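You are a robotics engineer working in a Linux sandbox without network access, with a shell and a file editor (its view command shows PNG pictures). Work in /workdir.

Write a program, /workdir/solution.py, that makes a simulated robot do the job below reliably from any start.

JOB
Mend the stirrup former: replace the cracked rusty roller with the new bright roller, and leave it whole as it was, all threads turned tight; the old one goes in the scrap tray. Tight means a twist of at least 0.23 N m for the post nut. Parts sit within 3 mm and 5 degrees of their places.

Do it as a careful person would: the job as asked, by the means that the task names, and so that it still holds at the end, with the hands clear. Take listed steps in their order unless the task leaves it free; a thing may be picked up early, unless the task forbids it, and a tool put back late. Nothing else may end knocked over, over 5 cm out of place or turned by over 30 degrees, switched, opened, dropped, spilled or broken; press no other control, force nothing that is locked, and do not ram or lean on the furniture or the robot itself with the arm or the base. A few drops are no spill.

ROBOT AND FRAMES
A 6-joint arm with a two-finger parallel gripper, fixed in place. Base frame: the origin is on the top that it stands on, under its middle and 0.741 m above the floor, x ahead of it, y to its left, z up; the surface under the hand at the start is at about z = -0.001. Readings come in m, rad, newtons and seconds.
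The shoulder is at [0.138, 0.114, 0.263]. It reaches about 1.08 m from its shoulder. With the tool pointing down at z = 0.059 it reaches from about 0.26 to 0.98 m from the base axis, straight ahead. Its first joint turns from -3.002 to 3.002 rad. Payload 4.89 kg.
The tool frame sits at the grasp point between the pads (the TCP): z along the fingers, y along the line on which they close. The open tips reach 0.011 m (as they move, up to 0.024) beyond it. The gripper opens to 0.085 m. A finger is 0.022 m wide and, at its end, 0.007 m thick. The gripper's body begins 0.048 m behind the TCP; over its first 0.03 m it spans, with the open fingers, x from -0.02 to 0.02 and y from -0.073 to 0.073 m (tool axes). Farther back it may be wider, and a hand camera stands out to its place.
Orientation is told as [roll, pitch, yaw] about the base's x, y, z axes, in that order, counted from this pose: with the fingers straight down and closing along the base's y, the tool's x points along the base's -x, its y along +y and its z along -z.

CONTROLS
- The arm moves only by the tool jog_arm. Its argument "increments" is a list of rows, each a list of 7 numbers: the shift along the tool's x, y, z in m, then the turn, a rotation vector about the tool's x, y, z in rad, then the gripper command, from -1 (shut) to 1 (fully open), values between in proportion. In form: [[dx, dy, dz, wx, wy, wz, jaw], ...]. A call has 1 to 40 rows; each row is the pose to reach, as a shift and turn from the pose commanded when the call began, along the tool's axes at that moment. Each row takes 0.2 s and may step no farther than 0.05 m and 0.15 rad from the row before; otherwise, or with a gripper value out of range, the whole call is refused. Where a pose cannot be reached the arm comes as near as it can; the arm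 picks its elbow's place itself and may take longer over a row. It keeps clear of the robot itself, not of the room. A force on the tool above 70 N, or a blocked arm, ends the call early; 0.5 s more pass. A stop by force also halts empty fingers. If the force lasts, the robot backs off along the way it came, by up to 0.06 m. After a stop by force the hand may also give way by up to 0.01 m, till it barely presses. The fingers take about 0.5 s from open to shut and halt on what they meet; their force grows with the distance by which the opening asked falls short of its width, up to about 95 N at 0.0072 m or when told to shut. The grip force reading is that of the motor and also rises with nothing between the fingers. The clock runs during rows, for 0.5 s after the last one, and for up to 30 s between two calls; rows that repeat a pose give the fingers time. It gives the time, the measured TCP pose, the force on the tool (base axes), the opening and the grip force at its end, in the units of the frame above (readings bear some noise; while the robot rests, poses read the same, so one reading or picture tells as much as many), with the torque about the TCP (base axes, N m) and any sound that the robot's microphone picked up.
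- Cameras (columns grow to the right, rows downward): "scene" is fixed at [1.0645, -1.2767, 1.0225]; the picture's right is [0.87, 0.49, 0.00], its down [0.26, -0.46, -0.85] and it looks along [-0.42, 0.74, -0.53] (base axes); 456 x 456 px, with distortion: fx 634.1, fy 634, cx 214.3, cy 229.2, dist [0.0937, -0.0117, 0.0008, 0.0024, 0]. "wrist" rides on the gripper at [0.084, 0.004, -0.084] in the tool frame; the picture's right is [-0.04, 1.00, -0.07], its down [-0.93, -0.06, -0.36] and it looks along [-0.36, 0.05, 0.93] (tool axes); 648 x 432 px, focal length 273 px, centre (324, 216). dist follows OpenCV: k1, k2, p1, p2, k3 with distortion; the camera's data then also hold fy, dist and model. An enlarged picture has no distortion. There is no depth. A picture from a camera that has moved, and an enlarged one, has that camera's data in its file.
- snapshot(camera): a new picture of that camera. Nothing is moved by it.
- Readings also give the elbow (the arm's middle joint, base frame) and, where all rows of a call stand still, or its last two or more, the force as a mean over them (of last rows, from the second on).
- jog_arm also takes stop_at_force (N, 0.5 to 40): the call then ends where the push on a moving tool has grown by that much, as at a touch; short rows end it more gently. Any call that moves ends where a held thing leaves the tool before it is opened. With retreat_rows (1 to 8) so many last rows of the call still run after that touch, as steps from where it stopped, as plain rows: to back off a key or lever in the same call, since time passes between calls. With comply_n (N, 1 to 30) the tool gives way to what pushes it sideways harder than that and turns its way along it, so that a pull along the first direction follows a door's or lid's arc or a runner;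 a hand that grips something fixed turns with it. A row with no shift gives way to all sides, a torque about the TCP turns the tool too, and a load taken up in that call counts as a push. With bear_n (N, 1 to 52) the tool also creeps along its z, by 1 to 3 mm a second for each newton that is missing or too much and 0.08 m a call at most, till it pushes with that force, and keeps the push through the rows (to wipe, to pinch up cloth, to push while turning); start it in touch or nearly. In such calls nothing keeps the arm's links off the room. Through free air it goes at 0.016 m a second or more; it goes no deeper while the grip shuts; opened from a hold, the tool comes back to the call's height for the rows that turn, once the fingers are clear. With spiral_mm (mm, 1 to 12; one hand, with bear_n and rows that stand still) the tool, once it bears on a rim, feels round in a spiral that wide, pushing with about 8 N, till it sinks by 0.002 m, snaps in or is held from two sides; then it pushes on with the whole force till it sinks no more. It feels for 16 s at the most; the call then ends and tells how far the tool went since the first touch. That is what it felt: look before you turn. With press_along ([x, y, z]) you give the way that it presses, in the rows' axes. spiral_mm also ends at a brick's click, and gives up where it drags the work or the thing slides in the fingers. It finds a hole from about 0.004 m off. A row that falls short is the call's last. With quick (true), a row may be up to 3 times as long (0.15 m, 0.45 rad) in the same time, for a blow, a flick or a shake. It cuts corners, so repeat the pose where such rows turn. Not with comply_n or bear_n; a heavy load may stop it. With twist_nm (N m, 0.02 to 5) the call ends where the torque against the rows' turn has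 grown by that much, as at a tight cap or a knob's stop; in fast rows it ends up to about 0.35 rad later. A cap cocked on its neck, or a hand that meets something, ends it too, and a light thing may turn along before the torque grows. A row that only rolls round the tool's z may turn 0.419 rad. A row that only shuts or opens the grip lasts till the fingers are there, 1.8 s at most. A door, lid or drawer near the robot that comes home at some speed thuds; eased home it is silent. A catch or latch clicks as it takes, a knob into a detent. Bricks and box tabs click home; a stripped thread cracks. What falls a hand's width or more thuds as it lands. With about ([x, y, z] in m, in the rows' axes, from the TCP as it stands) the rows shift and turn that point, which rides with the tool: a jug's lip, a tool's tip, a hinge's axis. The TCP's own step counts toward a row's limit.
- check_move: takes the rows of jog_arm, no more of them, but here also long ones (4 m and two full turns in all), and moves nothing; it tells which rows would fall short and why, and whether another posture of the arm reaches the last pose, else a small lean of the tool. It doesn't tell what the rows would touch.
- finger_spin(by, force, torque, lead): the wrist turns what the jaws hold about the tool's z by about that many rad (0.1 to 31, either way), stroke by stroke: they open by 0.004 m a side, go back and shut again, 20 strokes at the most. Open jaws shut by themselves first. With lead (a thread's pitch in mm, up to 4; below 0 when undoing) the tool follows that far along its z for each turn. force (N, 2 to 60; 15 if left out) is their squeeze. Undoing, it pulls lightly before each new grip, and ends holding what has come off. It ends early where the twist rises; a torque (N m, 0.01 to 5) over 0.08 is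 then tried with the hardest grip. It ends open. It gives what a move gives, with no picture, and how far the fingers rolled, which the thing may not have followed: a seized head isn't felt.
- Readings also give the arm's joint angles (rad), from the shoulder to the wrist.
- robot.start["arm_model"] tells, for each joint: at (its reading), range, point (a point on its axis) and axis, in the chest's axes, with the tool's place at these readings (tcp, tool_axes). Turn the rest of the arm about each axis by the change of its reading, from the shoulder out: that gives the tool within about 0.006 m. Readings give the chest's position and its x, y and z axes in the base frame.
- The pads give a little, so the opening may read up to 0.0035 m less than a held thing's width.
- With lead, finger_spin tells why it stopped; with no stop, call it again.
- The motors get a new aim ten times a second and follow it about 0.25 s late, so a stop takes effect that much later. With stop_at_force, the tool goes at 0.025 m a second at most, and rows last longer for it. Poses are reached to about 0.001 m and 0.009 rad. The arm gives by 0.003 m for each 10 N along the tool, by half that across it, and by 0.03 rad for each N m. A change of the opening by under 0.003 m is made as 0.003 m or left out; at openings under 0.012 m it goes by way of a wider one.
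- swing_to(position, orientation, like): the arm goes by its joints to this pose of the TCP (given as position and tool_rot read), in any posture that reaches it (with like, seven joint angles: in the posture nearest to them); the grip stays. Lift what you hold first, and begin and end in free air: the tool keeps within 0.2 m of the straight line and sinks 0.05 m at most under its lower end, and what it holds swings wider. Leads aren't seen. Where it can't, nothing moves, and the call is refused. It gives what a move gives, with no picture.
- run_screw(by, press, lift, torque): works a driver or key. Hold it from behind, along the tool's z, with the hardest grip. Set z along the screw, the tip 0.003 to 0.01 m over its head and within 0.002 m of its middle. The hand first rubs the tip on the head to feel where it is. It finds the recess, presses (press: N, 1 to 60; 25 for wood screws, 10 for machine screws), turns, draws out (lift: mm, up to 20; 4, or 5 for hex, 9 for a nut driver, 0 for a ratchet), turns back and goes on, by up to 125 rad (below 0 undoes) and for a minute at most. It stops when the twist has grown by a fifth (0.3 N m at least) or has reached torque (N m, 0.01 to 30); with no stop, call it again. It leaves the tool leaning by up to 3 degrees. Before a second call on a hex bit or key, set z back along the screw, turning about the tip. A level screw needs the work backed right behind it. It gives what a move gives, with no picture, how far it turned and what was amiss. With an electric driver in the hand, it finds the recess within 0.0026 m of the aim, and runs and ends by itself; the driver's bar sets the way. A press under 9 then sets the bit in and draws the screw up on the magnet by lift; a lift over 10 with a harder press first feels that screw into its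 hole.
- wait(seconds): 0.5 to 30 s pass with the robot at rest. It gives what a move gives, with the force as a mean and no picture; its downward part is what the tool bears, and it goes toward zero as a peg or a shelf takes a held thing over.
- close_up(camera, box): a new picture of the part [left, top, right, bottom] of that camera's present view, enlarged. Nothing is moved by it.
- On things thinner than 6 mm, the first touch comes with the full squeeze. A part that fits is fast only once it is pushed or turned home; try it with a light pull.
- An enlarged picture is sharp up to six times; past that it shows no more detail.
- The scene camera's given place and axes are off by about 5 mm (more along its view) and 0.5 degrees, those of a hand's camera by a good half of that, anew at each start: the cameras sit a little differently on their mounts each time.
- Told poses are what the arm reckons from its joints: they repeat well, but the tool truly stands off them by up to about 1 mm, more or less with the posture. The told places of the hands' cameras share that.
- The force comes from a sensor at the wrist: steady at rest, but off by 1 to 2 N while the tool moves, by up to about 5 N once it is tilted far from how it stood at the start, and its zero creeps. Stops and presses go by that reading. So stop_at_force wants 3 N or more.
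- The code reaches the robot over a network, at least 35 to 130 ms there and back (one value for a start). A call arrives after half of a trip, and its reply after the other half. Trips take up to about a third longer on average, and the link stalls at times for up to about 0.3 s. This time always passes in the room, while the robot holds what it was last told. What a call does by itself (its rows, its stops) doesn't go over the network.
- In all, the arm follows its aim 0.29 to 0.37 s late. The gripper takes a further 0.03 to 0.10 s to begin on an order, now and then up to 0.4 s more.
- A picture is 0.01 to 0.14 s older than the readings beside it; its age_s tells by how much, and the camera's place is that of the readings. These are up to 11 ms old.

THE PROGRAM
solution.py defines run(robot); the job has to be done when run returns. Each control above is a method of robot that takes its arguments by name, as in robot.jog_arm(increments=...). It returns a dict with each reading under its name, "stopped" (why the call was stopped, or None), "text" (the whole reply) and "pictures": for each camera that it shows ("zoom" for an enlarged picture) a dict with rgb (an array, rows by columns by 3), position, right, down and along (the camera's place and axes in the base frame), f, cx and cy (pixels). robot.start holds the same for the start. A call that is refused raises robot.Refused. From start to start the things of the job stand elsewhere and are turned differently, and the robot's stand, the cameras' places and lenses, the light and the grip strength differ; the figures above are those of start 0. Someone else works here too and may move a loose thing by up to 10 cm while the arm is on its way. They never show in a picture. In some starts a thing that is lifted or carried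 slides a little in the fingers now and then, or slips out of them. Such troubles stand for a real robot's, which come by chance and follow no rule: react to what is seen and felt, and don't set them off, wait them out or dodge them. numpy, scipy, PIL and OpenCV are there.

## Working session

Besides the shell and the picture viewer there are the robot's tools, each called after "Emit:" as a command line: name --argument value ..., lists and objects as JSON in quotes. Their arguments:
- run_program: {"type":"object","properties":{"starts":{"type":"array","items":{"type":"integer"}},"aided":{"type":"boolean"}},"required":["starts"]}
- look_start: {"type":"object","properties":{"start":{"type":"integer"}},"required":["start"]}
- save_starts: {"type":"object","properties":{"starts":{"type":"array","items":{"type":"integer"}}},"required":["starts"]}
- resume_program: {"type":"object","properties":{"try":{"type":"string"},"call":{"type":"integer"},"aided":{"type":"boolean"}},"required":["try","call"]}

Start 0 reads:
time_s: 0.0
position: [0.5568, -0.1772, 0.3506]
tool_rot: [0.0, 0.0, 0.0]
ft_force: [-0.1, 0.2, -0.1]
torque: [-0.02, -0.02, 0.0]
width: 0.0853
finger_force: 0.0
joint angles: [-0.599, 0.07, 0.0, 1.744, 1.813, 1.571, -0.599]
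elbow: [0.089, -0.0108, 0.6869]
chest position: [-0.0001, 0.0, 0.2629]
chest axes: [[1.0, -0.0001, 0.0], [0.0001, 1.0, 0.0], [0.0, 0.0, 1.0]]
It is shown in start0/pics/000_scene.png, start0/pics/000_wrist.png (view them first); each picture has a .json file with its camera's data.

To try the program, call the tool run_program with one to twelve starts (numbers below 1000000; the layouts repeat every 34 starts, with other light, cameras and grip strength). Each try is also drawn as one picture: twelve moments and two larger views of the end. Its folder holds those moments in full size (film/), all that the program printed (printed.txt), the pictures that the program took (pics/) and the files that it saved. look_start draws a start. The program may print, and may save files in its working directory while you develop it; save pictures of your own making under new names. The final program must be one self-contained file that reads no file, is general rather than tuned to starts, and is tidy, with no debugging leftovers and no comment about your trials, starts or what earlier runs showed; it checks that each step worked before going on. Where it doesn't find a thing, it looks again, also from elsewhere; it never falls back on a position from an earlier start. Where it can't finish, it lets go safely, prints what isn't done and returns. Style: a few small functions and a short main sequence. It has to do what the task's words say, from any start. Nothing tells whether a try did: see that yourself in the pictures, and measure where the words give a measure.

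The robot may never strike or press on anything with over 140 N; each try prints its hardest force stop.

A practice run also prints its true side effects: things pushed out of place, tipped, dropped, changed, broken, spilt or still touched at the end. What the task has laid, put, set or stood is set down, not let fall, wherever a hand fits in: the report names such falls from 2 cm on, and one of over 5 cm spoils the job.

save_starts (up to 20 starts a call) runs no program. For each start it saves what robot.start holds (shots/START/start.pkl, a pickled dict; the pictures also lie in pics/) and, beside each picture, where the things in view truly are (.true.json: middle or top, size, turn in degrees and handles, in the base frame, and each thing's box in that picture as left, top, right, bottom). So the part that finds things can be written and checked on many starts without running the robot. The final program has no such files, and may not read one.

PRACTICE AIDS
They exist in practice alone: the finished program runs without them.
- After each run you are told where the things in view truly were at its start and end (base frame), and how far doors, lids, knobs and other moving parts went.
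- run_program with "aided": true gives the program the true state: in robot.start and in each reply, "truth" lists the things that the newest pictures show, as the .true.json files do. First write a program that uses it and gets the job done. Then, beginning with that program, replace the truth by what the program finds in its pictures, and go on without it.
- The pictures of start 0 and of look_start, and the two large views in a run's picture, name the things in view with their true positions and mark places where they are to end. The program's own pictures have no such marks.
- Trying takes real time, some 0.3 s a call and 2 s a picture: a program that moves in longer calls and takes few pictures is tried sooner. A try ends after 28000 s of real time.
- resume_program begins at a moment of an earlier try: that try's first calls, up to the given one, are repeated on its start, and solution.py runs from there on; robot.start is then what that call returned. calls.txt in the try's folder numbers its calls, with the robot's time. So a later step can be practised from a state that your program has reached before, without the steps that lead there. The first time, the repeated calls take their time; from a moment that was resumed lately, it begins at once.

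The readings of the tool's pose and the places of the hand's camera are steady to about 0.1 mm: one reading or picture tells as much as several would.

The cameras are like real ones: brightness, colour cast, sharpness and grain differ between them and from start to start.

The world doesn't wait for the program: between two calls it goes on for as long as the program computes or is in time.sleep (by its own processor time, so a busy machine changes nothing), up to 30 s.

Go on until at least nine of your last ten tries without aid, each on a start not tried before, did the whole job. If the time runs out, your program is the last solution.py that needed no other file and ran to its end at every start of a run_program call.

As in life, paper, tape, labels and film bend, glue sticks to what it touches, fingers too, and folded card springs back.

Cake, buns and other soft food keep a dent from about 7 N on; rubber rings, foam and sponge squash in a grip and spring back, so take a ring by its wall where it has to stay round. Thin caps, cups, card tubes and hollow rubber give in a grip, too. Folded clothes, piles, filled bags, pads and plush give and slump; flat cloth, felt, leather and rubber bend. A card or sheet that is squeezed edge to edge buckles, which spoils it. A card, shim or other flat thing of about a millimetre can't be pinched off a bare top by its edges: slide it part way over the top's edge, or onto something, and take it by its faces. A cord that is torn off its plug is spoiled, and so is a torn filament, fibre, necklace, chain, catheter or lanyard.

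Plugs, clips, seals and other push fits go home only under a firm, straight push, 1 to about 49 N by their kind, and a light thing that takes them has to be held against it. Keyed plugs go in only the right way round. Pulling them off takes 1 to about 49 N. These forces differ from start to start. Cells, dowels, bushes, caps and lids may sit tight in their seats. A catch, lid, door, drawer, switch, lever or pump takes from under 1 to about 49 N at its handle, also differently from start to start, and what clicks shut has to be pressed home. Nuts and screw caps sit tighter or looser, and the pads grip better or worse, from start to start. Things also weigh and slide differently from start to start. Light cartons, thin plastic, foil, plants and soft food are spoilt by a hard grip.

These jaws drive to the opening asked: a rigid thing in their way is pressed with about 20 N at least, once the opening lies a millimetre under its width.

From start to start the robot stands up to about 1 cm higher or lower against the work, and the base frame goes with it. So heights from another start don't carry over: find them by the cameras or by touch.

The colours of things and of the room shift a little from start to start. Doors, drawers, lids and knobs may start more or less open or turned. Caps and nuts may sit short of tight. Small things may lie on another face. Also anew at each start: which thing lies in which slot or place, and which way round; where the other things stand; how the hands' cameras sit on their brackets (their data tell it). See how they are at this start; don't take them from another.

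```bash
cd /workdir; ls -laR . | head -50; cat start0/pics/*.json
```

```text
.:
total 16
drwxr-xr-x  4 agent agent 4096 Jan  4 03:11 .
drwxr-xr-x 22 root  root  4096 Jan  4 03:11 ..
drwxr-xr-x  2 agent agent 4096 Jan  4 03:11 pics
drwxr-xr-x  3 agent agent 4096 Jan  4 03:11 start0

./pics:
total 8
drwxr-xr-x 2 agent agent 4096 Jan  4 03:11 .
drwxr-xr-x 4 agent agent 4096 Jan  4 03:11 ..

./start0:
total 12
drwxr-xr-x 3 agent agent 4096 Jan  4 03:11 .
drwxr-xr-x 4 agent agent 4096 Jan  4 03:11 ..
drwxr-xr-x 2 agent agent 4096 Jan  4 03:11 pics

./start0/pics:
total 700
drwxr-xr-x 2 agent agent   4096 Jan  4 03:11 .
drwxr-xr-x 3 agent agent   4096 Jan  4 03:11 ..
-rw-r--r-- 1 agent agent    275 Jan  1  1970 000_scene.json
-rw-r--r-- 1 agent agent 331515 Jan  1  1970 000_scene.png
-rw-r--r-- 1 agent agent    197 Jan  1  1970 000_wrist.json
-rw-r--r-- 1 agent agent 367155 Jan  1  1970 000_wrist.png
{"position": [1.0645, -1.2767, 1.0225], "right": [0.8695, 0.4939, 0.0], "down": [0.2637, -0.4644, -0.8455], "along": [-0.4176, 0.7352, -0.534], "f": 634.1, "cx": 214.3, "cy": 229.2, "fy": 634.0, "dist": [0.0937, -0.0117, 0.0008, 0.0024, 0], "model": "radial", "age_s": 0.036}{"position": [0.473, -0.1738, 0.4341], "right": [0.0433, 0.9968, 0.0672], "down": [0.9304, -0.0647, 0.3608], "along": [0.364, 0.0469, -0.9302], "f": 272.8, "cx": 324.0, "cy": 216.0, "age_s": 0.029}
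```

View /workdir/start0/pics/000_scene.png

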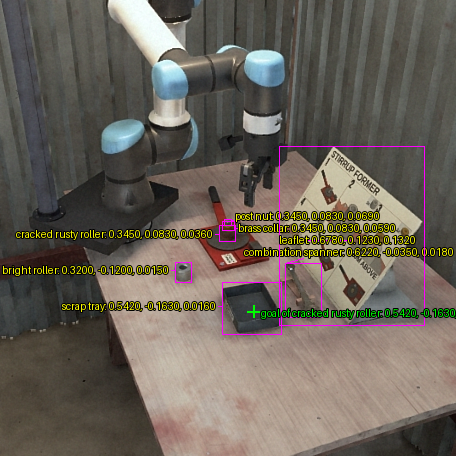

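View /workdir/start0/pics/000_wrist.png

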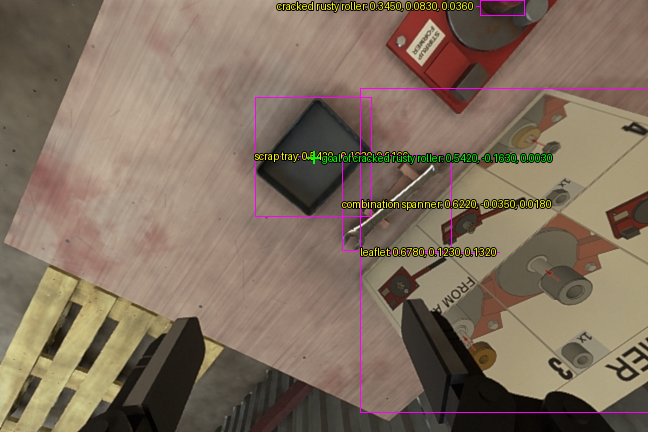

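Emit:
save_starts --starts '[0,1,2,3,4,5,6,7,8,9,10,11,12,13,14,15,16,17,18,19]'

```text
shots/0: start.pkl, pics/000_scene.true.json, pics/000_wrist.true.json
shots/1: start.pkl, pics/000_scene.true.json, pics/000_wrist.true.json
shots/2: start.pkl, pics/000_scene.true.json, pics/000_wrist.true.json
shots/3: start.pkl, pics/000_scene.true.json, pics/000_wrist.true.json
shots/4: start.pkl, pics/000_scene.true.json, pics/000_wrist.true.json
shots/5: start.pkl, pics/000_scene.true.json, pics/000_wrist.true.json
shots/6: start.pkl, pics/000_scene.true.json, pics/000_wrist.true.json
shots/7: start.pkl, pics/000_scene.true.json, pics/000_wrist.true.json
shots/8: start.pkl, pics/000_scene.true.json, pics/000_wrist.true.json
shots/9: start.pkl, pics/000_scene.true.json, pics/000_wrist.true.json
shots/10: start.pkl, pics/000_scene.true.json, pics/000_wrist.true.json
shots/11: start.pkl, pics/000_scene.true.json, pics/000_wrist.true.json
shots/12: start.pkl, pics/000_scene.true.json, pics/000_wrist.true.json
shots/13: start.pkl, pics/000_scene.true.json, pics/000_wrist.true.json
shots/14: start.pkl, pics/000_scene.true.json, pics/000_wrist.true.json
shots/15: start.pkl, pics/000_scene.true.json, pics/000_wrist.true.json
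shots/16: start.pkl, pics/000_scene.true.json, pics/000_wrist.true.json
shots/17: start.pkl, pics/000_scene.true.json, pics/000_wrist.true.json
shots/18: start.pkl, pics/000_scene.true.json, pics/000_wrist.true.json
shots/19: start.pkl, pics/000_scene.true.json, pics/000_wrist.true.json
```

```bash
cd /workdir; ls -R shots | head -30; nproc; free -g; python3 -c "import cv2,scipy,numpy;print(cv2.__version__,scipy.__version__,numpy.__version__)"; python3 --version; pip list 2>/dev/null
```

```text
shots:
0
1
10
11
12
13
14
15
16
17
18
19
2
3
4
5
6
7
8
9

shots/0:
pics
start.pkl

shots/0/pics:
000_scene.json
000_scene.png
000_scene.true.json
2
               total        used        free      shared  buff/cache   available
Mem:               3           0           3           0           0           3
Swap:              0           0           0
4.12.0 1.16.1 2.3.5
Python 3.13.15
```

```bash
cd /workdir; cat shots/0/pics/*.true.json; echo; python3 -c "
import pickle
d=pickle.load(open('shots/0/start.pkl','rb'))
for k,v in d.items():
    if k=='pictures':
        for c,p in v.items():
            print(c,{a:(b if a!='rgb' else b.shape) for a,b in p.items()})
    else: print(k,v)
"
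```

```text
{"time_s": 0.0, "things": [{"name": "bright roller", "centre": [0.32, -0.12, 0.015], "size": [0.046, 0.046, 0.032], "yaw": -118.0, "tilt": 0, "foot_top_z": [-0.001, 0.031], "box": [175, 262, 191, 282]}, {"name": "brass collar", "centre": [0.345, 0.083, 0.059], "size": [0.036, 0.036, 0.012], "yaw": -40.0, "tilt": 0, "foot_top_z": [0.053, 0.065], "box": [222, 221, 234, 230]}, {"name": "post nut", "centre": [0.345, 0.083, 0.069], "size": [0.017, 0.02, 0.008], "yaw": -40.0, "tilt": 0, "foot_top_z": [0.065, 0.073], "box": [224, 219, 231, 225]}, {"name": "cracked rusty roller", "centre": [0.345, 0.083, 0.036], "size": [0.046, 0.046, 0.032], "yaw": -40.0, "tilt": 0, "foot_top_z": [0.02, 0.052], "box": [219, 225, 235, 241]}, {"name": "mend tray", "top": [0.542, -0.163, 0.003], "size": [0.134, 0.104], "yaw": -45.0}, {"name": "scrap tray", "centre": [0.542, -0.163, 0.016], "size": [0.14, 0.11, 0.035], "yaw": -45.0, "tilt": 0, "foot_top_z": [-0.001, 0.034], "box": [222, 282, 281, 334]}, {"name": "combination spanner", "centre": [0.622, -0.035, 0.018], "size": [0.215, 0.039, 0.011], "yaw": -49.0, "tilt": 2, "foot_top_z": [0.011, 0.024], "handles": [[0.622, -0.036, 0.018]], "box": [285, 263, 321, 317]}, {"name": "leaflet", "centre": [0.678, 0.123, 0.132], "size": [0.42, 0.193, 0.265], "yaw": -42.0, "tilt": 0, "foot_top_z": [-0.001, 0.264], "box": [279, 146, 424, 325]}]}{"time_s": 0.0, "things": [{"name": "bright roller", "centre": [0.32, -0.12, 0.015], "size": [0.046, 0.046, 0.032], "yaw": -118.0, "tilt": 0, "foot_top_z": [-0.001, 0.031]}, {"name": "brass collar", "centre": [0.345, 0.083, 0.059], "size": [0.036, 0.036, 0.012], "yaw": -40.0, "tilt": 0, "foot_top_z": [0.053, 0.065]}, {"name": "post nut", "centre": [0.345, 0.083, 0.069], "size": [0.017, 0.02, 0.008], "yaw":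 -40.0, "tilt": 0, "foot_top_z": [0.065, 0.073]}, {"name": "cracked rusty roller", "centre": [0.345, 0.083, 0.036], "size": [0.046, 0.046, 0.032], "yaw": -40.0, "tilt": 0, "foot_top_z": [0.02, 0.052], "box": [480, 0, 524, 15]}, {"name": "mend tray", "top": [0.542, -0.163, 0.003], "size": [0.134, 0.104], "yaw": -45.0}, {"name": "scrap tray", "centre": [0.542, -0.163, 0.016], "size": [0.14, 0.11, 0.035], "yaw": -45.0, "tilt": 0, "foot_top_z": [-0.001, 0.034], "box": [255, 97, 371, 216]}, {"name": "combination spanner", "centre": [0.622, -0.035, 0.018], "size": [0.215, 0.039, 0.011], "yaw": -49.0, "tilt": 2, "foot_top_z": [0.011, 0.024], "handles": [[0.622, -0.036, 0.018]], "box": [342, 155, 451, 250]}, {"name": "leaflet", "centre": [0.678, 0.123, 0.132], "size": [0.42, 0.193, 0.265], "yaw": -42.0, "tilt": 0, "foot_top_z": [-0.001, 0.264], "box": [360, 88, 648, 412]}]}
stopped None
text time_s: 0.0
position: [0.5568, -0.1772, 0.3506]
tool_rot: [0.0, 0.0, 0.0]
ft_force: [-0.1, 0.2, -0.1]
torque: [-0.02, -0.02, 0.0]
width: 0.0853
finger_force: 0.0
joint angles: [-0.599, 0.07, 0.0, 1.744, 1.813, 1.571, -0.599]
elbow: [0.089, -0.0108, 0.6869]
chest position: [-0.0001, 0.0, 0.2629]
chest axes: [[1.0, -0.0001, 0.0], [0.0001, 1.0, 0.0], [0.0, 0.0, 1.0]]
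time_s 0.0
position [0.5568, -0.1772, 0.3506]
tool_rot [0.0, 0.0, 0.0]
ft_force [-0.1, 0.2, -0.1]
torque [-0.02, -0.02, 0.0]
width 0.0853
finger_force 0.0
joint angles [-0.599, 0.07, 0.0, 1.744, 1.813, 1.571, -0.599]
elbow [0.089, -0.0108, 0.6869]
chest position [-0.0001, 0.0, 0.2629]
chest axes [[1.0, -0.0001, 0.0], [0.0001, 1.0, 0.0], [0.0, 0.0, 1.0]]
scene {'position': array([ 1.0645, -1.2767,  1.0225]), 'right': array([0.8695, 0.4939, 0.    ]), 'down': array([ 0.2637, -0.4644, -0.8455]), 'along': array([-0.4176,  0.7352, -0.534 ]), 'f': 634.1, 'cx': 214.3, 'cy': 229.2, 'fy': 634.0, 'dist': array([ 0.0937, -0.0117,  0.0008,  0.0024,  0.    ]), 'model': 'radial', 'age_s': 0.036, 'rgb': (456, 456, 3)}
wrist {'position': array([ 0.473 , -0.1738,  0.4341]), 'right': array([0.0433, 0.9968, 0.0672]), 'down': array([ 0.9304, -0.0647,  0.3608]), 'along': array([ 0.364 ,  0.0469, -0.9302]), 'f': 272.8, 'cx': 324.0, 'cy': 216.0, 'age_s': 0.029, 'rgb': (432, 648, 3)}
arm_model {'at': [-0.59952, 0.07034, 0.0, 1.74341, 1.81322, 1.57115, -0.59917], 'range': [[-2.96706, 2.96706], [-1.65806, 1.95477], [0.0, 0.0], [0.03491, 2.86234], [-1.15192, 4.76475], [-2.96706, 2.96706], [-3.05433, 3.05433]], 'point': [[0.06, 0.0, 0.0], [0.1379, 0.1139, 0.0], [0.1379, 0.1139, 0.0], [0.0886, -0.0111, 0.424], [0.4028, -0.2258, 0.3297], [0.4744, -0.1209, 0.3297], [0.5569, -0.1773, 0.2296]], 'axis': [[0.0, 0.0, 1.0], [0.5642, 0.8256, 0.0], [0.0, 0.0, 0.0], [0.5642, 0.8256, 0.0], [-0.5642, -0.8256, 0.0], [-0.8256, 0.5642, 0.0005], [-0.0006, 0.0, -1.0]], 'slides': [False, False, False, False, False, False, False], 'tcp': [0.5568, -0.1773, 0.0876], 'tool_axes': [[-1.0, 0.0003, 0.0006], [0.0003, 1.0, 0.0], [-0.0006, 0.0, -1.0]]}
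```

Emit:
save_starts --starts '[20,21,22,23,24,25,26,27,28,29,30,31,32,33]'

```text
shots/20: start.pkl, pics/000_scene.true.json, pics/000_wrist.true.json
shots/21: start.pkl, pics/000_scene.true.json, pics/000_wrist.true.json
shots/22: start.pkl, pics/000_scene.true.json, pics/000_wrist.true.json
shots/23: start.pkl, pics/000_scene.true.json, pics/000_wrist.true.json
shots/24: start.pkl, pics/000_scene.true.json, pics/000_wrist.true.json
shots/25: start.pkl, pics/000_scene.true.json, pics/000_wrist.true.json
shots/26: start.pkl, pics/000_scene.true.json, pics/000_wrist.true.json
shots/27: start.pkl, pics/000_scene.true.json, pics/000_wrist.true.json
shots/28: start.pkl, pics/000_scene.true.json, pics/000_wrist.true.json
shots/29: start.pkl, pics/000_scene.true.json, pics/000_wrist.true.json
shots/30: start.pkl, pics/000_scene.true.json, pics/000_wrist.true.json
shots/31: start.pkl, pics/000_scene.true.json, pics/000_wrist.true.json
shots/32: start.pkl, pics/000_scene.true.json, pics/000_wrist.true.json
shots/33: start.pkl, pics/000_scene.true.json, pics/000_wrist.true.json
```

```bash
cd /workdir; mkdir -p dev; cat > dev/summ.py <<'E'
import pickle,json,numpy as np,cv2
for s in range(34):
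    d=pickle.load(open(f'shots/{s}/start.pkl','rb'))
    t=json.load(open(f'shots/{s}/pics/000_scene.true.json'))['things']
    print(s,d['position'],d['tool_rot'],d['joint angles'], 'scene',d['pictures']['scene']['position'], d['pictures']['wrist']['f'], d['pictures']['wrist']['rgb'].shape)
    for x in t:
        if x['name']=='mend tray': continue
        print('    ',x['name'],x.get('centre'),x['size'],x['yaw'],x.get('tilt'),x.get('foot_top_z'))
E
python3 dev/summ.py
```

```text
0 [0.5568, -0.1772, 0.3506] [0.0, 0.0, 0.0] [-0.599, 0.07, 0.0, 1.744, 1.813, 1.571, -0.599] scene [ 1.0645 -1.2767  1.0225] 272.8 (432, 648, 3)
     bright roller [0.32, -0.12, 0.015] [0.046, 0.046, 0.032] -118.0 0 [-0.001, 0.031]
     brass collar [0.345, 0.083, 0.059] [0.036, 0.036, 0.012] -40.0 0 [0.053, 0.065]
     post nut [0.345, 0.083, 0.069] [0.017, 0.02, 0.008] -40.0 0 [0.065, 0.073]
     cracked rusty roller [0.345, 0.083, 0.036] [0.046, 0.046, 0.032] -40.0 0 [0.02, 0.052]
     scrap tray [0.542, -0.163, 0.016] [0.14, 0.11, 0.035] -45.0 0 [-0.001, 0.034]
     combination spanner [0.622, -0.035, 0.018] [0.215, 0.039, 0.011] -49.0 2 [0.011, 0.024]
     leaflet [0.678, 0.123, 0.132] [0.42, 0.193, 0.265] -42.0 0 [-0.001, 0.264]
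1 [0.4824, 0.1801, 0.3358] [0.002, 0.0, 0.0] [0.106, -0.089, 0.0, 1.939, 1.85, 1.569, 0.106] scene [ 0.045  -0.2286  1.3273] 250.9 (432, 648, 3)
     bright roller [0.564, -0.189, 0.014] [0.046, 0.046, 0.032] 57.0 0 [-0.002, 0.03]
     brass collar [0.439, -0.054, 0.058] [0.036, 0.036, 0.012] -40.0 0 [0.052, 0.064]
     post nut [0.439, -0.054, 0.068] [0.017, 0.02, 0.008] -40.0 0 [0.064, 0.072]
     cracked rusty roller [0.439, -0.054, 0.035] [0.046, 0.046, 0.032] -40.0 0 [0.019, 0.051]Traceback (most recent call last):
  File "/workdir/dev/summ.py", line 8, in <module>
    print('    ',x['name'],x.get('centre'),x['size'],x['yaw'],x.get('tilt'),x.get('foot_top_z'))
                                           ~^^^^^^^^
KeyError: 'size'
```

```bash
cd /workdir; cat > dev/mont.py <<'E'
import pickle,numpy as np,cv2
for name,cols,n in (('scene',4,12),('wrist',3,12)):
  for k in range(3):
    ims=[]
    for s in range(k*n,k*n+n):
        if s<34:
            d=pickle.load(open(f'shots/{s}/start.pkl','rb'))
            im=d['pictures'][name]['rgb'][:,:,::-1].copy()
            cv2.putText(im,str(s),(5,25),0,0.8,(0,255,255),2)
        else: im=np.zeros_like(im)
        ims.append(im)
    m=np.vstack([np.hstack(ims[i:i+cols]) for i in range(0,n,cols)])
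    cv2.imwrite(f'dev/m_{name}_{k}.png',m)
E
python3 dev/mont.py
```

```text
(no output)
```

```bash
cd /workdir; sed -i "s/x\['size'\],x\['yaw'\]/x.get('size'),x.get('yaw')/" dev/summ.py; python3 dev/summ.py | cut -c1-170
```

```text
0 [0.5568, -0.1772, 0.3506] [0.0, 0.0, 0.0] [-0.599, 0.07, 0.0, 1.744, 1.813, 1.571, -0.599] scene [ 1.0645 -1.2767  1.0225] 272.8 (432, 648, 3)
     bright roller [0.32, -0.12, 0.015] [0.046, 0.046, 0.032] -118.0 0 [-0.001, 0.031]
     brass collar [0.345, 0.083, 0.059] [0.036, 0.036, 0.012] -40.0 0 [0.053, 0.065]
     post nut [0.345, 0.083, 0.069] [0.017, 0.02, 0.008] -40.0 0 [0.065, 0.073]
     cracked rusty roller [0.345, 0.083, 0.036] [0.046, 0.046, 0.032] -40.0 0 [0.02, 0.052]
     scrap tray [0.542, -0.163, 0.016] [0.14, 0.11, 0.035] -45.0 0 [-0.001, 0.034]
     combination spanner [0.622, -0.035, 0.018] [0.215, 0.039, 0.011] -49.0 2 [0.011, 0.024]
     leaflet [0.678, 0.123, 0.132] [0.42, 0.193, 0.265] -42.0 0 [-0.001, 0.264]
1 [0.4824, 0.1801, 0.3358] [0.002, 0.0, 0.0] [0.106, -0.089, 0.0, 1.939, 1.85, 1.569, 0.106] scene [ 0.045  -0.2286  1.3273] 250.9 (432, 648, 3)
     bright roller [0.564, -0.189, 0.014] [0.046, 0.046, 0.032] 57.0 0 [-0.002, 0.03]
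     brass collar [0.439, -0.054, 0.058] [0.036, 0.036, 0.012] -40.0 0 [0.052, 0.064]
     post nut [0.439, -0.054, 0.068] [0.017, 0.02, 0.008] -40.0 0 [0.064, 0.072]
     cracked rusty roller [0.439, -0.054, 0.035] [0.046, 0.046, 0.032] -40.0 0 [0.019, 0.051]
     stirrup former lever [0.384, 0.022, 0.017] None None None None
     leaflet [0.773, 0.028, 0.13] [0.42, 0.193, 0.265] -47.0 0 [-0.002, 0.263]
2 [0.627, -0.0323, 0.2671] [0.005, 0.002, -0.002] [-0.297, 0.232, 0.0, 1.78, 2.009, 1.566, -0.295] scene [ 0.6267 -0.4897  0.9642] 294.3 (432, 648, 3)
     bright roller [0.498, -0.204, 0.014] [0.046, 0.046, 0.032] 130.0 0 [-0.002, 0.03]
     brass collar [0.418, -0.053, 0.058] [0.036, 0.036, 0.012] -43.0 0 [0.052, 0.064]
     post nut [0.418, -0.053, 0.068] [0.017, 0.02, 0.008] -43.0 0 [0.064, 0.072]
     cracked rusty roller [0.418, -0.053, 0.035] [0.046, 0.046, 0.032] -43.0 0 [0.019, 0.051]
     leaflet [0.76, 0.091, 0.13] [0.42, 0.193, 0.265] -45.0 0 [-0.002, 0.263]
     combination spanner [0.676, -0.187, 0.016] [0.215, 0.039, 0.011] -43.0 2 [0.01, 0.023]
     stirrup former lever [0.367, 0.026, 0.017] None None None None
     scrap tray [0.56, -0.375, 0.015] [0.14, 0.11, 0.035] -34.0 0 [-0.002, 0.033]
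3 [0.4801, -0.0639, 0.3649] [-0.002, 0.0, 0.002] [-0.471, -0.194, 0.0, 1.953, 1.759, 1.571, -0.473] scene [ 0.773  -0.9325  1.1329] 298.7 (432, 648, 3)
     bright roller [0.429, -0.415, 0.011] [0.046, 0.046, 0.032] -117.0 0 [-0.005, 0.027]
     brass collar [0.363, -0.589, 0.055] [0.036, 0.036, 0.012] 95.0 0 [0.049, 0.061]
     post nut [0.363, -0.589, 0.065] [0.017, 0.02, 0.008] 95.0 0 [0.061, 0.069]
     cracked rusty roller [0.363, -0.589, 0.032] [0.046, 0.046, 0.032] 95.0 0 [0.016, 0.048]
     scrap tray [0.421, -0.234, 0.012] [0.14, 0.11, 0.035] 94.0 0 [-0.005, 0.03]
4 [0.3995, -0.2937, 0.2817] [0.0, -0.002, 0.0] [-1.018, -0.066, 0.0, 2.068, 2.002, 1.569, -1.018] scene [ 0.2494 -0.5542  1.3167] 267.0 (432, 648, 3)
     bright roller [0.357, -0.296, 0.012] [0.046, 0.046, 0.032] 133.0 0 [-0.004, 0.028]
     brass collar [0.361, -0.128, 0.057] [0.036, 0.036, 0.012] -43.0 0 [0.051, 0.063]
     post nut [0.361, -0.128, 0.067] [0.017, 0.02, 0.008] -43.0 0 [0.063, 0.071]
     cracked rusty roller [0.361, -0.128, 0.034] [0.046, 0.046, 0.032] -43.0 0 [0.018, 0.05]
     scrap tray [0.464, -0.413, 0.014] [0.14, 0.11, 0.035] -179.0 0 [-0.004, 0.031]
     combination spanner [0.591, -0.229, 0.015] [0.215, 0.039, 0.011] -28.0 2 [0.008, 0.022]
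     stirrup former lever [0.31, -0.05, 0.016] None None None None
     leaflet [0.608, -0.01, 0.129] [0.42, 0.193, 0.265] -43.0 0 [-0.004, 0.262]
5 [0.372, -0.4768, 0.2891] [0.0, 0.0, 0.0] [-1.229, 0.215, 0.0, 1.742, 1.955, 1.571, -1.229] scene [ 0.6374 -0.635   1.0346] 275.7 (432, 648, 3)
     bright roller [0.366, -0.353, 0.01] [0.046, 0.046, 0.032] 81.0 0 [-0.006, 0.026]
     brass collar [0.346, -0.587, 0.054] [0.036, 0.036, 0.012] 96.0 0 [0.048, 0.06]
     post nut [0.346, -0.587, 0.064] [0.017, 0.02, 0.008] 96.0 0 [0.06, 0.068]
     cracked rusty roller [0.346, -0.587, 0.032] [0.046, 0.046, 0.032] 96.0 0 [0.016, 0.048]
     scrap tray [0.501, -0.349, 0.012] [0.14, 0.11, 0.035] 107.0 0 [-0.006, 0.029]
     stirrup former lever [0.332, -0.68, 0.013] None None None None
     combination spanner [0.228, -0.293, 0.013] [0.215, 0.039, 0.011] 79.0 2 [0.007, 0.019]
     leaflet [0.018, -0.614, 0.127] [0.42, 0.193, 0.265] 90.0 0 [-0.006, 0.259]
6 [0.3908, -0.3891, 0.2974] [0.0, 0.0, 0.001] [-1.131, 0.07, 0.0, 1.887, 1.957, 1.571, -1.133] scene [ 0.3085 -1.1062  0.6298] 242.6 (432, 648, 3)
     bright roller [0.276, -0.348, 0.008] [0.046, 0.046, 0.032] 40.0 0 [-0.008, 0.024]
     brass collar [0.314, -0.204, 0.052] [0.036, 0.036, 0.012] -52.0 0 [0.046, 0.058]
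     post nut [0.314, -0.204, 0.062] [0.017, 0.02, 0.008] -52.0 0 [0.058, 0.066]
     cracked rusty roller [0.314, -0.204, 0.029] [0.046, 0.046, 0.032] -52.0 0 [0.013, 0.045]
     scrap tray [0.472, -0.495, 0.009] [0.14, 0.11, 0.035] -65.0 0 [-0.008, 0.027]
     combination spanner [0.567, -0.377, 0.011] [0.215, 0.039, 0.011] -42.0 2 [0.004, 0.017]
     stirrup former lever [0.276, -0.118, 0.011] None None None None
     leaflet [0.593, -0.086, 0.125] [0.42, 0.193, 0.265] -67.0 0 [-0.008, 0.257]
7 [0.5646, 0.2265, 0.356] [0.002, 0.0, -0.002] [0.176, 0.127, 0.0, 1.665, 1.792, 1.569, 0.178] scene [ 0.8544 -0.7551  0.6934] 270.5 (432, 648, 3)
     bright roller [0.504, -0.191, 0.009] [0.046, 0.046, 0.032] 149.0 0 [-0.007, 0.025]
     brass collar [0.421, -0.029, 0.054] [0.036, 0.036, 0.012] -48.0 0 [0.048, 0.06]
     post nut [0.421, -0.029, 0.063] [0.017, 0.02, 0.008] -48.0 0 [0.059, 0.067]
     cracked rusty roller [0.421, -0.029, 0.031] [0.046, 0.046, 0.032] -48.0 0 [0.015, 0.047]
     stirrup former lever [0.377, 0.054, 0.013] None None None None
     leaflet [0.793, -0.012, 0.126] [0.42, 0.193, 0.265] -32.0 0 [-0.007, 0.259]
8 [0.5031, -0.1037, 0.3126] [0.0, 0.002, 0.003] [-0.529, -0.08, 0.0, 1.993, 1.913, 1.571, -0.532] scene [ 0.5359 -0.9777  1.0777] 300.5 (432, 648, 3)
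     bright roller [0.403, -0.288, 0.013] [0.046, 0.046, 0.032] 131.0 0 [-0.003, 0.029]
     brass collar [0.343, -0.076, 0.057] [0.036, 0.036, 0.012] -49.0 0 [0.051, 0.063]
     post nut [0.343, -0.076, 0.067] [0.017, 0.02, 0.008] -49.0 0 [0.063, 0.071]
     cracked rusty roller [0.343, -0.076, 0.034] [0.046, 0.046, 0.032] -49.0 0 [0.018, 0.05]
     leaflet [0.675, -0.014, 0.13] [0.42, 0.193, 0.265] -37.0 0 [-0.003, 0.262]
     combination spanner [0.587, -0.234, 0.016] [0.215, 0.039, 0.011] -48.0 2 [0.009, 0.022]
     stirrup former lever [0.3, 0.008, 0.016] None None None None
     scrap tray [0.528, -0.339, 0.014] [0.14, 0.11, 0.035] -49.0 0 [-0.003, 0.032]
9 [0.5955, 0.0582, 0.3074] [0.002, 0.002, -0.002] [-0.143, 0.127, 0.0, 1.796, 1.922, 1.571, -0.141] scene [0.6631 0.0866 1.0461] 251.1 (432, 648, 3)
     bright roller [0.414, -0.041, 0.015] [0.046, 0.046, 0.032] 159.0 0 [-0.001, 0.031]
     brass collar [0.623, -0.081, 0.059] [0.036, 0.036, 0.012] -176.0 0 [0.053, 0.065]
     post nut [0.623, -0.081, 0.069] [0.017, 0.02, 0.008] -176.0 0 [0.065, 0.073]
     cracked rusty roller [0.623, -0.081, 0.037] [0.046, 0.046, 0.032] -176.0 0 [0.021, 0.053]
     scrap tray [0.475, 0.127, 0.017] [0.14, 0.11, 0.035] 107.0 0 [-0.001, 0.034]
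     stirrup former lever [0.716, -0.098, 0.018] None None None None
10 [0.5995, -0.0112, 0.3675] [0.0, -0.002, -0.002] [-0.271, 0.089, 0.0, 1.677, 1.77, 1.571, -0.269] scene [ 0.2619 -0.2806  0.9599] 238.7 (432, 648, 3)
     bright roller [0.419, -0.27, 0.014] [0.046, 0.046, 0.032] 35.0 0 [-0.002, 0.03]
     brass collar [0.402, -0.078, 0.058] [0.036, 0.036, 0.012] -40.0 0 [0.052, 0.064]
     post nut [0.402, -0.078, 0.068] [0.017, 0.02, 0.008] -40.0 0 [0.064, 0.072]
     cracked rusty roller [0.402, -0.078, 0.035] [0.046, 0.046, 0.032] -40.0 0 [0.019, 0.051]
     leaflet [0.64, 0.039, 0.131] [0.42, 0.193, 0.265] -39.0 0 [-0.002, 0.263]
     combination spanner [0.668, -0.195, 0.017] [0.215, 0.039, 0.011] -39.0 2 [0.01, 0.023]
     stirrup former lever [0.346, -0.003, 0.017] None None None None
11 [0.3383, -0.3598, 0.3336] [0.0, 0.0, 0.0] [-1.211, -0.098, 0.0, 1.953, 1.857, 1.571, -1.211] scene [ 0.6204 -0.5625  1.0373] 275.5 (432, 648, 3)
     bright roller [0.485, -0.48, 0.008] [0.046, 0.046, 0.032] 14.0 0 [-0.008, 0.024]
     brass collar [0.313, -0.61, 0.052] [0.036, 0.036, 0.012] 91.0 0 [0.046, 0.058]
     post nut [0.313, -0.61, 0.062] [0.017, 0.02, 0.008] 91.0 0 [0.058, 0.066]
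     cracked rusty roller [0.313, -0.61, 0.029] [0.046, 0.046, 0.032] 91.0 0 [0.013, 0.045]
     scrap tray [0.363, -0.291, 0.009] [0.14, 0.11, 0.035] 100.0 0 [-0.008, 0.027]
     combination spanner [0.216, -0.328, 0.01] [0.215, 0.039, 0.011] 79.0 2 [0.004, 0.017]
     leaflet [0.022, -0.553, 0.124] [0.42, 0.193, 0.265] 78.0 0 [-0.008, 0.257]
12 [0.34, -0.2654, 0.3731] [-0.003, 0.0, 0.003] [-1.114, -0.304, 0.0, 2.012, 1.71, 1.573, -1.115] scene [ 0.4602 -0.4577  0.9549] 254.8 (432, 648, 3)
     bright roller [0.586, -0.223, 0.013] [0.046, 0.046, 0.032] -108.0 0 [-0.003, 0.029]
     brass collar [0.43, -0.063, 0.057] [0.036, 0.036, 0.012] -50.0 0 [0.051, 0.063]
     post nut [0.43, -0.063, 0.067] [0.017, 0.02, 0.008] -50.0 0 [0.063, 0.071]
     cracked rusty roller [0.43, -0.063, 0.035] [0.046, 0.046, 0.032] -50.0 0 [0.019, 0.051]
     scrap tray [0.486, -0.345, 0.015] [0.14, 0.11, 0.035] -64.0 0 [-0.003, 0.032]
13 [0.2735, -0.4968, 0.3147] [0.0, 0.0, 0.0] [-1.415, 0.126, 0.0, 1.777, 1.902, 1.571, -1.415] scene [ 0.2382 -0.4281  0.9687] 247.1 (432, 648, 3)
     bright roller [0.479, -0.299, 0.014] [0.046, 0.046, 0.032] -25.0 0 [-0.002, 0.03]
     brass collar [0.431, -0.053, 0.058] [0.036, 0.036, 0.012] -45.0 0 [0.052, 0.064]
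     post nut [0.431, -0.053, 0.068] [0.017, 0.02, 0.008] -45.0 0 [0.064, 0.072]
     cracked rusty roller [0.431, -0.053, 0.036] [0.046, 0.046, 0.032] -45.0 0 [0.02, 0.052]
14 [-0.0754, 0.4896, 0.3151] [0.002, -0.002, 0.0] [1.574, 0.047, 0.0, 1.864, 1.913, 1.573, 1.574] scene [0.0694 0.9935 0.8134] 249.3 (432, 648, 3)
     bright roller [0.146, 0.611, 0.012] [0.046, 0.046, 0.032] 1.0 0 [-0.004, 0.028]
     brass collar [0.287, 0.596, 0.056] [0.036, 0.036, 0.012] -91.0 0 [0.05, 0.062]
     post nut [0.287, 0.596, 0.066] [0.017, 0.02, 0.008] -91.0 0 [0.062, 0.07]
     cracked rusty roller [0.287, 0.596, 0.034] [0.046, 0.046, 0.032] -91.0 0 [0.018, 0.05]
15 [0.5633, -0.1993, 0.328] [0.0, 0.0, 0.0] [-0.627, 0.117, 0.0, 1.752, 1.869, 1.571, -0.627] scene [ 0.2479 -0.5689  0.9428] 238.1 (432, 648, 3)
     bright roller [0.339, -0.29, 0.014] [0.046, 0.046, 0.032] 124.0 0 [-0.002, 0.03]
     brass collar [0.323, -0.098, 0.058] [0.036, 0.036, 0.012] -45.0 0 [0.052, 0.064]
     post nut [0.323, -0.098, 0.068] [0.017, 0.02, 0.008] -45.0 0 [0.064, 0.072]
     cracked rusty roller [0.323, -0.098, 0.035] [0.046, 0.046, 0.032] -45.0 0 [0.019, 0.051]
     combination spanner [0.577, -0.24, 0.016] [0.215, 0.039, 0.011] -45.0 2 [0.01, 0.022]
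     leaflet [0.65, -0.015, 0.13] [0.42, 0.193, 0.265] -47.0 0 [-0.002, 0.263]
     scrap tray [0.462, -0.442, 0.015] [0.14, 0.11, 0.035] -32.0 0 [-0.002, 0.033]
16 [0.5512, 0.1831, 0.3549] [0.0, 0.002, 0.0] [0.098, 0.061, 0.0, 1.742, 1.801, 1.571, 0.099] scene [ 0.3586 -0.2867  1.0152] 242.9 (432, 648, 3)
     bright roller [0.289, -0.169, 0.01] [0.046, 0.046, 0.032] 81.0 0 [-0.006, 0.026]
     brass collar [0.357, -0.025, 0.054] [0.036, 0.036, 0.012] -48.0 0 [0.048, 0.06]
     post nut [0.357, -0.025, 0.064] [0.017, 0.02, 0.008] -48.0 0 [0.06, 0.068]
     cracked rusty roller [0.357, -0.025, 0.032] [0.046, 0.046, 0.032] -48.0 0 [0.016, 0.048]
     leaflet [0.628, 0.174, 0.127] [0.42, 0.193, 0.265] -50.0 0 [-0.006, 0.259]
     stirrup former lever [0.313, 0.057, 0.013] None None None None
17 [0.4929, -0.0163, 0.3579] [0.0, 0.0, 0.0] [-0.353, -0.168, 0.0, 1.95, 1.782, 1.571, -0.353] scene [ 0.3996 -0.4373  0.9964] 288.0 (432, 648, 3)
     bright roller [0.525, -0.27, 0.011] [0.046, 0.046, 0.032] 66.0 0 [-0.005, 0.027]
     brass collar [0.398, -0.108, 0.055] [0.036, 0.036, 0.012] -38.0 0 [0.049, 0.061]
     post nut [0.398, -0.108, 0.065] [0.017, 0.02, 0.008] -38.0 0 [0.061, 0.069]
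     cracked rusty roller [0.398, -0.108, 0.033] [0.046, 0.046, 0.032] -38.0 0 [0.017, 0.049]
     leaflet [0.69, 0.051, 0.128] [0.42, 0.193, 0.265] -49.0 0 [-0.005, 0.26]
     stirrup former lever [0.34, -0.033, 0.014] None None None None
     combination spanner [0.667, -0.219, 0.014] [0.215, 0.039, 0.011] -38.0 2 [0.008, 0.02]
18 [0.4336, 0.0455, 0.323] [0.0, -0.002, 0.0] [-0.243, -0.302, 0.0, 2.142, 1.84, 1.571, -0.243] scene [ 0.2424 -0.4461  0.977 ] 261.0 (432, 648, 3)
     bright roller [0.341, -0.181, 0.016] [0.046, 0.046, 0.032] 1.0 0 [0.0, 0.032]
     brass collar [0.415, -0.034, 0.06] [0.036, 0.036, 0.012] -45.0 0 [0.054, 0.066]
     post nut [0.415, -0.034, 0.07] [0.017, 0.02, 0.008] -45.0 0 [0.066, 0.074]
     cracked rusty roller [0.415, -0.034, 0.037] [0.046, 0.046, 0.032] -45.0 0 [0.021, 0.053]
     stirrup former lever [0.366, 0.046, 0.019] None None None None
     leaflet [0.761, 0.02, 0.132] [0.42, 0.193, 0.265] -46.0 0 [0.0, 0.265]
     scrap tray [0.505, -0.257, 0.017] [0.14, 0.11, 0.035] 108.0 0 [0.0, 0.035]
     combination spanner [0.671, -0.174, 0.018] [0.215, 0.039, 0.011] -44.0 2 [0.012, 0.024]
19 [0.6052, -0.0996, 0.2854] [0.0, 0.0, 0.0] [-0.426, 0.183, 0.0, 1.789, 1.972, 1.571, -0.426] scene [ 0.4215 -0.9108  0.6774] 282.6 (432, 648, 3)
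     bright roller [0.396, -0.304, 0.009] [0.046, 0.046, 0.032] 51.0 0 [-0.007, 0.025]
     brass collar [0.305, -0.117, 0.053] [0.036, 0.036, 0.012] -44.0 0 [0.047, 0.059]
     post nut [0.305, -0.117, 0.063] [0.017, 0.02, 0.008] -44.0 0 [0.059, 0.067]
     cracked rusty roller [0.305, -0.117, 0.031] [0.046, 0.046, 0.032] -44.0 0 [0.015, 0.047]
     leaflet [0.554, 0.007, 0.126] [0.42, 0.193, 0.265] -43.0 0 [-0.007, 0.258]
     combination spanner [0.563, -0.253, 0.012] [0.215, 0.039, 0.011] -43.0 2 [0.005, 0.018]
     stirrup former lever [0.255, -0.038, 0.012] None None None None
20 [0.4344, -0.3853, 0.366] [0.0, 0.0, 0.0] [-1.052, 0.086, 0.0, 1.686, 1.772, 1.571, -1.052] scene [ 0.2871 -0.8024  0.8028] 286.8 (432, 648, 3)
     bright roller [0.413, -0.284, 0.016] [0.046, 0.046, 0.032] 167.0 0 [0.0, 0.032]
     brass collar [0.306, -0.137, 0.06] [0.036, 0.036, 0.012] -46.0 0 [0.054, 0.066]
     post nut [0.306, -0.137, 0.07] [0.017, 0.02, 0.008] -46.0 0 [0.066, 0.074]
     cracked rusty roller [0.306, -0.137, 0.037] [0.046, 0.046, 0.032] -46.0 0 [0.021, 0.053]
     scrap tray [0.518, -0.428, 0.017] [0.14, 0.11, 0.035] -81.0 0 [0.0, 0.035]
     combination spanner [0.572, -0.284, 0.018] [0.215, 0.039, 0.011] -58.0 2 [0.012, 0.024]
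21 [0.4021, -0.3753, 0.3454] [0.0, 0.0, 0.001] [-1.098, 0.026, 0.0, 1.805, 1.829, 1.571, -1.1] scene [ 0.2362 -0.2134  1.0292] 253.0 (432, 648, 3)
     bright roller [0.363, -0.257, 0.007] [0.046, 0.046, 0.032] 168.0 0 [-0.009, 0.023]
     brass collar [0.401, -0.067, 0.051] [0.036, 0.036, 0.012] -45.0 0 [0.045, 0.057]
     post nut [0.401, -0.067, 0.061] [0.017, 0.02, 0.008] -45.0 0 [0.057, 0.065]
     cracked rusty roller [0.401, -0.067, 0.028] [0.046, 0.046, 0.032] -45.0 0 [0.012, 0.044]
     scrap tray [0.58, -0.302, 0.008] [0.14, 0.11, 0.035] -84.0 0 [-0.009, 0.026]
22 [0.099, -0.5638, 0.3374] [-0.002, 0.0, 0.0] [-1.742, 0.168, 0.0, 1.67, 1.838, 1.571, -1.742] scene [ 0.1166 -0.7316  1.0077] 258.2 (432, 648, 3)
     bright roller [0.138, -0.56, 0.014] [0.046, 0.046, 0.032] -80.0 0 [-0.002, 0.03]
     brass collar [0.293, -0.37, 0.058] [0.036, 0.036, 0.012] -89.0 0 [0.052, 0.064]
     post nut [0.293, -0.37, 0.068] [0.017, 0.02, 0.008] -89.0 0 [0.064, 0.072]
     cracked rusty roller [0.293, -0.37, 0.036] [0.046, 0.046, 0.032] -89.0 0 [0.02, 0.052]
     scrap tray [0.235, -0.691, 0.016] [0.14, 0.11, 0.035] -133.0 0 [-0.002, 0.033]
     combination spanner [0.379, -0.648, 0.017] [0.215, 0.039, 0.011] -88.0 2 [0.01, 0.023]
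23 [0.1694, -0.6237, 0.3298] [0.0, 0.002, 0.0] [-1.611, 0.332, 0.0, 1.478, 1.81, 1.573, -1.611] scene [ 0.6252 -0.3037  0.9601] 300.4 (432, 648, 3)
     bright roller [0.511, -0.461, 0.008] [0.046, 0.046, 0.032] -39.0 0 [-0.008, 0.024]
     brass collar [0.364, -0.566, 0.052] [0.036, 0.036, 0.012] 95.0 0 [0.046, 0.058]
     post nut [0.364, -0.566, 0.062] [0.017, 0.02, 0.008] 95.0 0 [0.058, 0.066]
     cracked rusty roller [0.364, -0.566, 0.029] [0.046, 0.046, 0.032] 95.0 0 [0.013, 0.045]
     leaflet [0.123, -0.53, 0.124] [0.42, 0.193, 0.265] 90.0 0 [-0.008, 0.257]
     stirrup former lever [0.349, -0.659, 0.011] None None None None
24 [0.5678, -0.129, 0.3635] [0.0, 0.0, 0.0] [-0.508, 0.056, 0.0, 1.726, 1.78, 1.571, -0.508] scene [ 0.5807 -0.8873  0.6767] 289.8 (432, 648, 3)
     bright roller [0.611, -0.181, 0.007] [0.046, 0.046, 0.032] -152.0 0 [-0.009, 0.023]
     brass collar [0.469, -0.027, 0.051] [0.036, 0.036, 0.012] -42.0 0 [0.045, 0.057]
     post nut [0.469, -0.027, 0.061] [0.017, 0.02, 0.008] -42.0 0 [0.057, 0.065]
     cracked rusty roller [0.469, -0.027, 0.028] [0.046, 0.046, 0.032] -42.0 0 [0.012, 0.044]
     combination spanner [0.73, -0.156, 0.009] [0.215, 0.039, 0.011] -42.0 2 [0.003, 0.015]
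     leaflet [0.645, 0.154, 0.123] [0.42, 0.193, 0.265] -49.0 0 [-0.009, 0.256]
     scrap tray [0.644, -0.329, 0.008] [0.14, 0.11, 0.035] -58.0 0 [-0.009, 0.026]
     stirrup former lever [0.417, 0.051, 0.01] None None None None
25 [0.2736, -0.4917, 0.3559] [0.0, 0.0, 0.0] [-1.414, 0.087, 0.0, 1.71, 1.798, 1.571, -1.414] scene [ 0.4109 -0.4434  1.0397] 281.6 (432, 648, 3)
     bright roller [0.42, -0.306, 0.008] [0.046, 0.046, 0.032] -103.0 0 [-0.008, 0.024]
     brass collar [0.416, -0.062, 0.052] [0.036, 0.036, 0.012] -44.0 0 [0.046, 0.058]
     post nut [0.416, -0.062, 0.062] [0.017, 0.02, 0.008] -44.0 0 [0.058, 0.066]
     cracked rusty roller [0.416, -0.062, 0.029] [0.046, 0.046, 0.032] -44.0 0 [0.013, 0.045]
26 [0.2502, -0.4168, 0.3345] [0.002, 0.0, 0.0] [-1.44, -0.089, 0.0, 1.944, 1.854, 1.571, -1.44] scene [ 0.2747 -0.3364  1.014 ] 256.5 (432, 648, 3)
     bright roller [0.539, -0.002, 0.011] [0.046, 0.046, 0.032] -105.0 0 [-0.005, 0.027]
     brass collar [0.405, -0.063, 0.055] [0.036, 0.036, 0.012] -47.0 0 [0.049, 0.061]
     post nut [0.405, -0.063, 0.065] [0.017, 0.02, 0.008] -47.0 0 [0.061, 0.069]
     cracked rusty roller [0.405, -0.063, 0.032] [0.046, 0.046, 0.032] -47.0 0 [0.016, 0.048]
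     scrap tray [0.536, -0.363, 0.012] [0.14, 0.11, 0.035] -33.0 0 [-0.005, 0.03]
27 [0.6244, 0.137, 0.3296] [0.0, 0.0, 0.0] [0.005, 0.209, 0.0, 1.639, 1.847, 1.571, 0.005] scene [ 0.5429 -0.4414  0.9153] 246.4 (432, 648, 3)
     bright roller [0.511, -0.202, 0.015] [0.046, 0.046, 0.032] 133.0 0 [-0.001, 0.031]
     brass collar [0.41, -0.012, 0.059] [0.036, 0.036, 0.012] -40.0 0 [0.053, 0.065]
     post nut [0.41, -0.012, 0.069] [0.017, 0.02, 0.008] -40.0 0 [0.065, 0.073]
     cracked rusty roller [0.41, -0.012, 0.037] [0.046, 0.046, 0.032] -40.0 0 [0.021, 0.053]
     leaflet [0.615, 0.119, 0.132] [0.42, 0.193, 0.265] -41.0 0 [-0.001, 0.264]
     stirrup former lever [0.355, 0.065, 0.018] None None None None
     combination spanner [0.678, -0.155, 0.018] [0.215, 0.039, 0.011] -36.0 2 [0.012, 0.024]
28 [0.425, 0.2852, 0.3186] [0.002, 0.002, 0.0] [0.368, -0.065, 0.0, 1.963, 1.897, 1.569, 0.368] scene [-0.1078  0.7752  0.9693] 240.3 (432, 648, 3)
     bright roller [0.078, 0.674, 0.007] [0.046, 0.046, 0.032] 117.0 0 [-0.009, 0.023]
     brass collar [0.229, 0.605, 0.051] [0.036, 0.036, 0.012] -135.0 0 [0.045, 0.057]
     post nut [0.229, 0.605, 0.061] [0.017, 0.02, 0.008] -135.0 0 [0.057, 0.065]
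     cracked rusty roller [0.229, 0.605, 0.029] [0.046, 0.046, 0.032] -135.0 0 [0.013, 0.045]
     leaflet [0.362, 0.352, 0.124] [0.42, 0.193, 0.265] -132.0 0 [-0.009, 0.256]
29 [0.394, -0.3368, 0.3491] [0.0, 0.0, 0.0] [-1.077, -0.059, 0.0, 1.878, 1.817, 1.571, -1.077] scene [ 0.4569 -0.9327  0.7204] 257.1 (432, 648, 3)
     bright roller [0.381, -0.305, 0.016] [0.046, 0.046, 0.032] 115.0 0 [0.0, 0.032]
     brass collar [0.37, -0.111, 0.06] [0.036, 0.036, 0.012] -41.0 0 [0.054, 0.066]
     post nut [0.37, -0.111, 0.07] [0.017, 0.02, 0.008] -41.0 0 [0.066, 0.074]
     cracked rusty roller [0.37, -0.111, 0.037] [0.046, 0.046, 0.032] -41.0 0 [0.021, 0.053]
     scrap tray [0.498, -0.383, 0.017] [0.14, 0.11, 0.035] -80.0 0 [0.0, 0.035]
     combination spanner [0.633, -0.237, 0.019] [0.215, 0.039, 0.011] -41.0 2 [0.012, 0.025]
30 [0.47, 0.1698, 0.2805] [0.0, 0.0, 0.0] [0.086, -0.079, 0.0, 2.08, 2.004, 1.571, 0.086] scene [ 0.3054 -0.2893  0.9988] 251.8 (432, 648, 3)
     bright roller [0.576, -0.121, 0.014] [0.046, 0.046, 0.032] 53.0 0 [-0.002, 0.03]
     brass collar [0.45, 0.007, 0.059] [0.036, 0.036, 0.012] -38.0 0 [0.053, 0.065]
     post nut [0.45, 0.007, 0.068] [0.017, 0.02, 0.008] -38.0 0 [0.064, 0.072]
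     cracked rusty roller [0.45, 0.007, 0.036] [0.046, 0.046, 0.032] -38.0 0 [0.02, 0.052]
     stirrup former lever [0.392, 0.081, 0.018] None None None None
     leaflet [0.816, 0.084, 0.131] [0.42, 0.193, 0.265] -29.0 0 [-0.002, 0.264]
31 [0.5112, -0.3051, 0.3611] [0.0, -0.001, 0.0] [-0.845, 0.105, 0.0, 1.679, 1.784, 1.569, -0.845] scene [-0.1448 -0.3625  0.6729] 267.6 (432, 648, 3)
     bright roller [0.46, -0.176, 0.009] [0.046, 0.046, 0.032] 108.0 0 [-0.007, 0.025]
     brass collar [0.466, -0.022, 0.053] [0.036, 0.036, 0.012] -42.0 0 [0.047, 0.059]
     post nut [0.466, -0.022, 0.063] [0.017, 0.02, 0.008] -42.0 0 [0.059, 0.067]
     cracked rusty roller [0.466, -0.022, 0.031] [0.046, 0.046, 0.032] -42.0 0 [0.015, 0.047]
     scrap tray [0.62, -0.218, 0.011] [0.14, 0.11, 0.035] -51.0 0 [-0.007, 0.028]
     combination spanner [0.729, -0.148, 0.012] [0.215, 0.039, 0.011] -41.0 2 [0.006, 0.018]
32 [0.3714, -0.3992, 0.3335] [0.0, 0.0, 0.0] [-1.175, 0.031, 0.0, 1.829, 1.861, 1.571, -1.173] scene [ 0.5425 -0.4503  1.0348] 238.0 (432, 648, 3)
     bright roller [0.357, -0.397, 0.013] [0.046, 0.046, 0.032] -77.0 0 [-0.003, 0.029]
     brass collar [0.364, -0.579, 0.057] [0.036, 0.036, 0.012] 94.0 0 [0.051, 0.063]
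     post nut [0.364, -0.579, 0.067] [0.017, 0.02, 0.008] 94.0 0 [0.063, 0.071]
     cracked rusty roller [0.364, -0.579, 0.034] [0.046, 0.046, 0.032] 94.0 0 [0.018, 0.05]
     combination spanner [0.264, -0.306, 0.016] [0.215, 0.039, 0.011] 95.0 2 [0.009, 0.022]
     scrap tray [0.504, -0.357, 0.014] [0.14, 0.11, 0.035] 94.0 0 [-0.003, 0.032]
     leaflet [0.038, -0.458, 0.13] [0.42, 0.193, 0.265] 98.0 0 [-0.003, 0.262]
     stirrup former lever [0.348, -0.672, 0.016] None None None None
33 [0.2633, -0.4642, 0.2726] [0.0, -0.002, 0.0] [-1.426, 0.086, 0.0, 1.939, 2.026, 1.571, -1.428] scene [ 0.3587 -0.5539  1.0203] 258.3 (432, 648, 3)
     bright roller [0.282, -0.394, 0.009] [0.046, 0.046, 0.032] 40.0 0 [-0.007, 0.025]
     brass collar [0.292, -0.176, 0.053] [0.036, 0.036, 0.012] -50.0 0 [0.047, 0.059]
     post nut [0.292, -0.176, 0.063] [0.017, 0.02, 0.008] -50.0 0 [0.059, 0.067]
     cracked rusty roller [0.292, -0.176, 0.03] [0.046, 0.046, 0.032] -50.0 0 [0.014, 0.046]
     scrap tray [0.385, -0.481, 0.01] [0.14, 0.11, 0.035] 104.0 0 [-0.007, 0.028]
     combination spanner [0.533, -0.34, 0.012] [0.215, 0.039, 0.011] -50.0 2 [0.005, 0.018]
```

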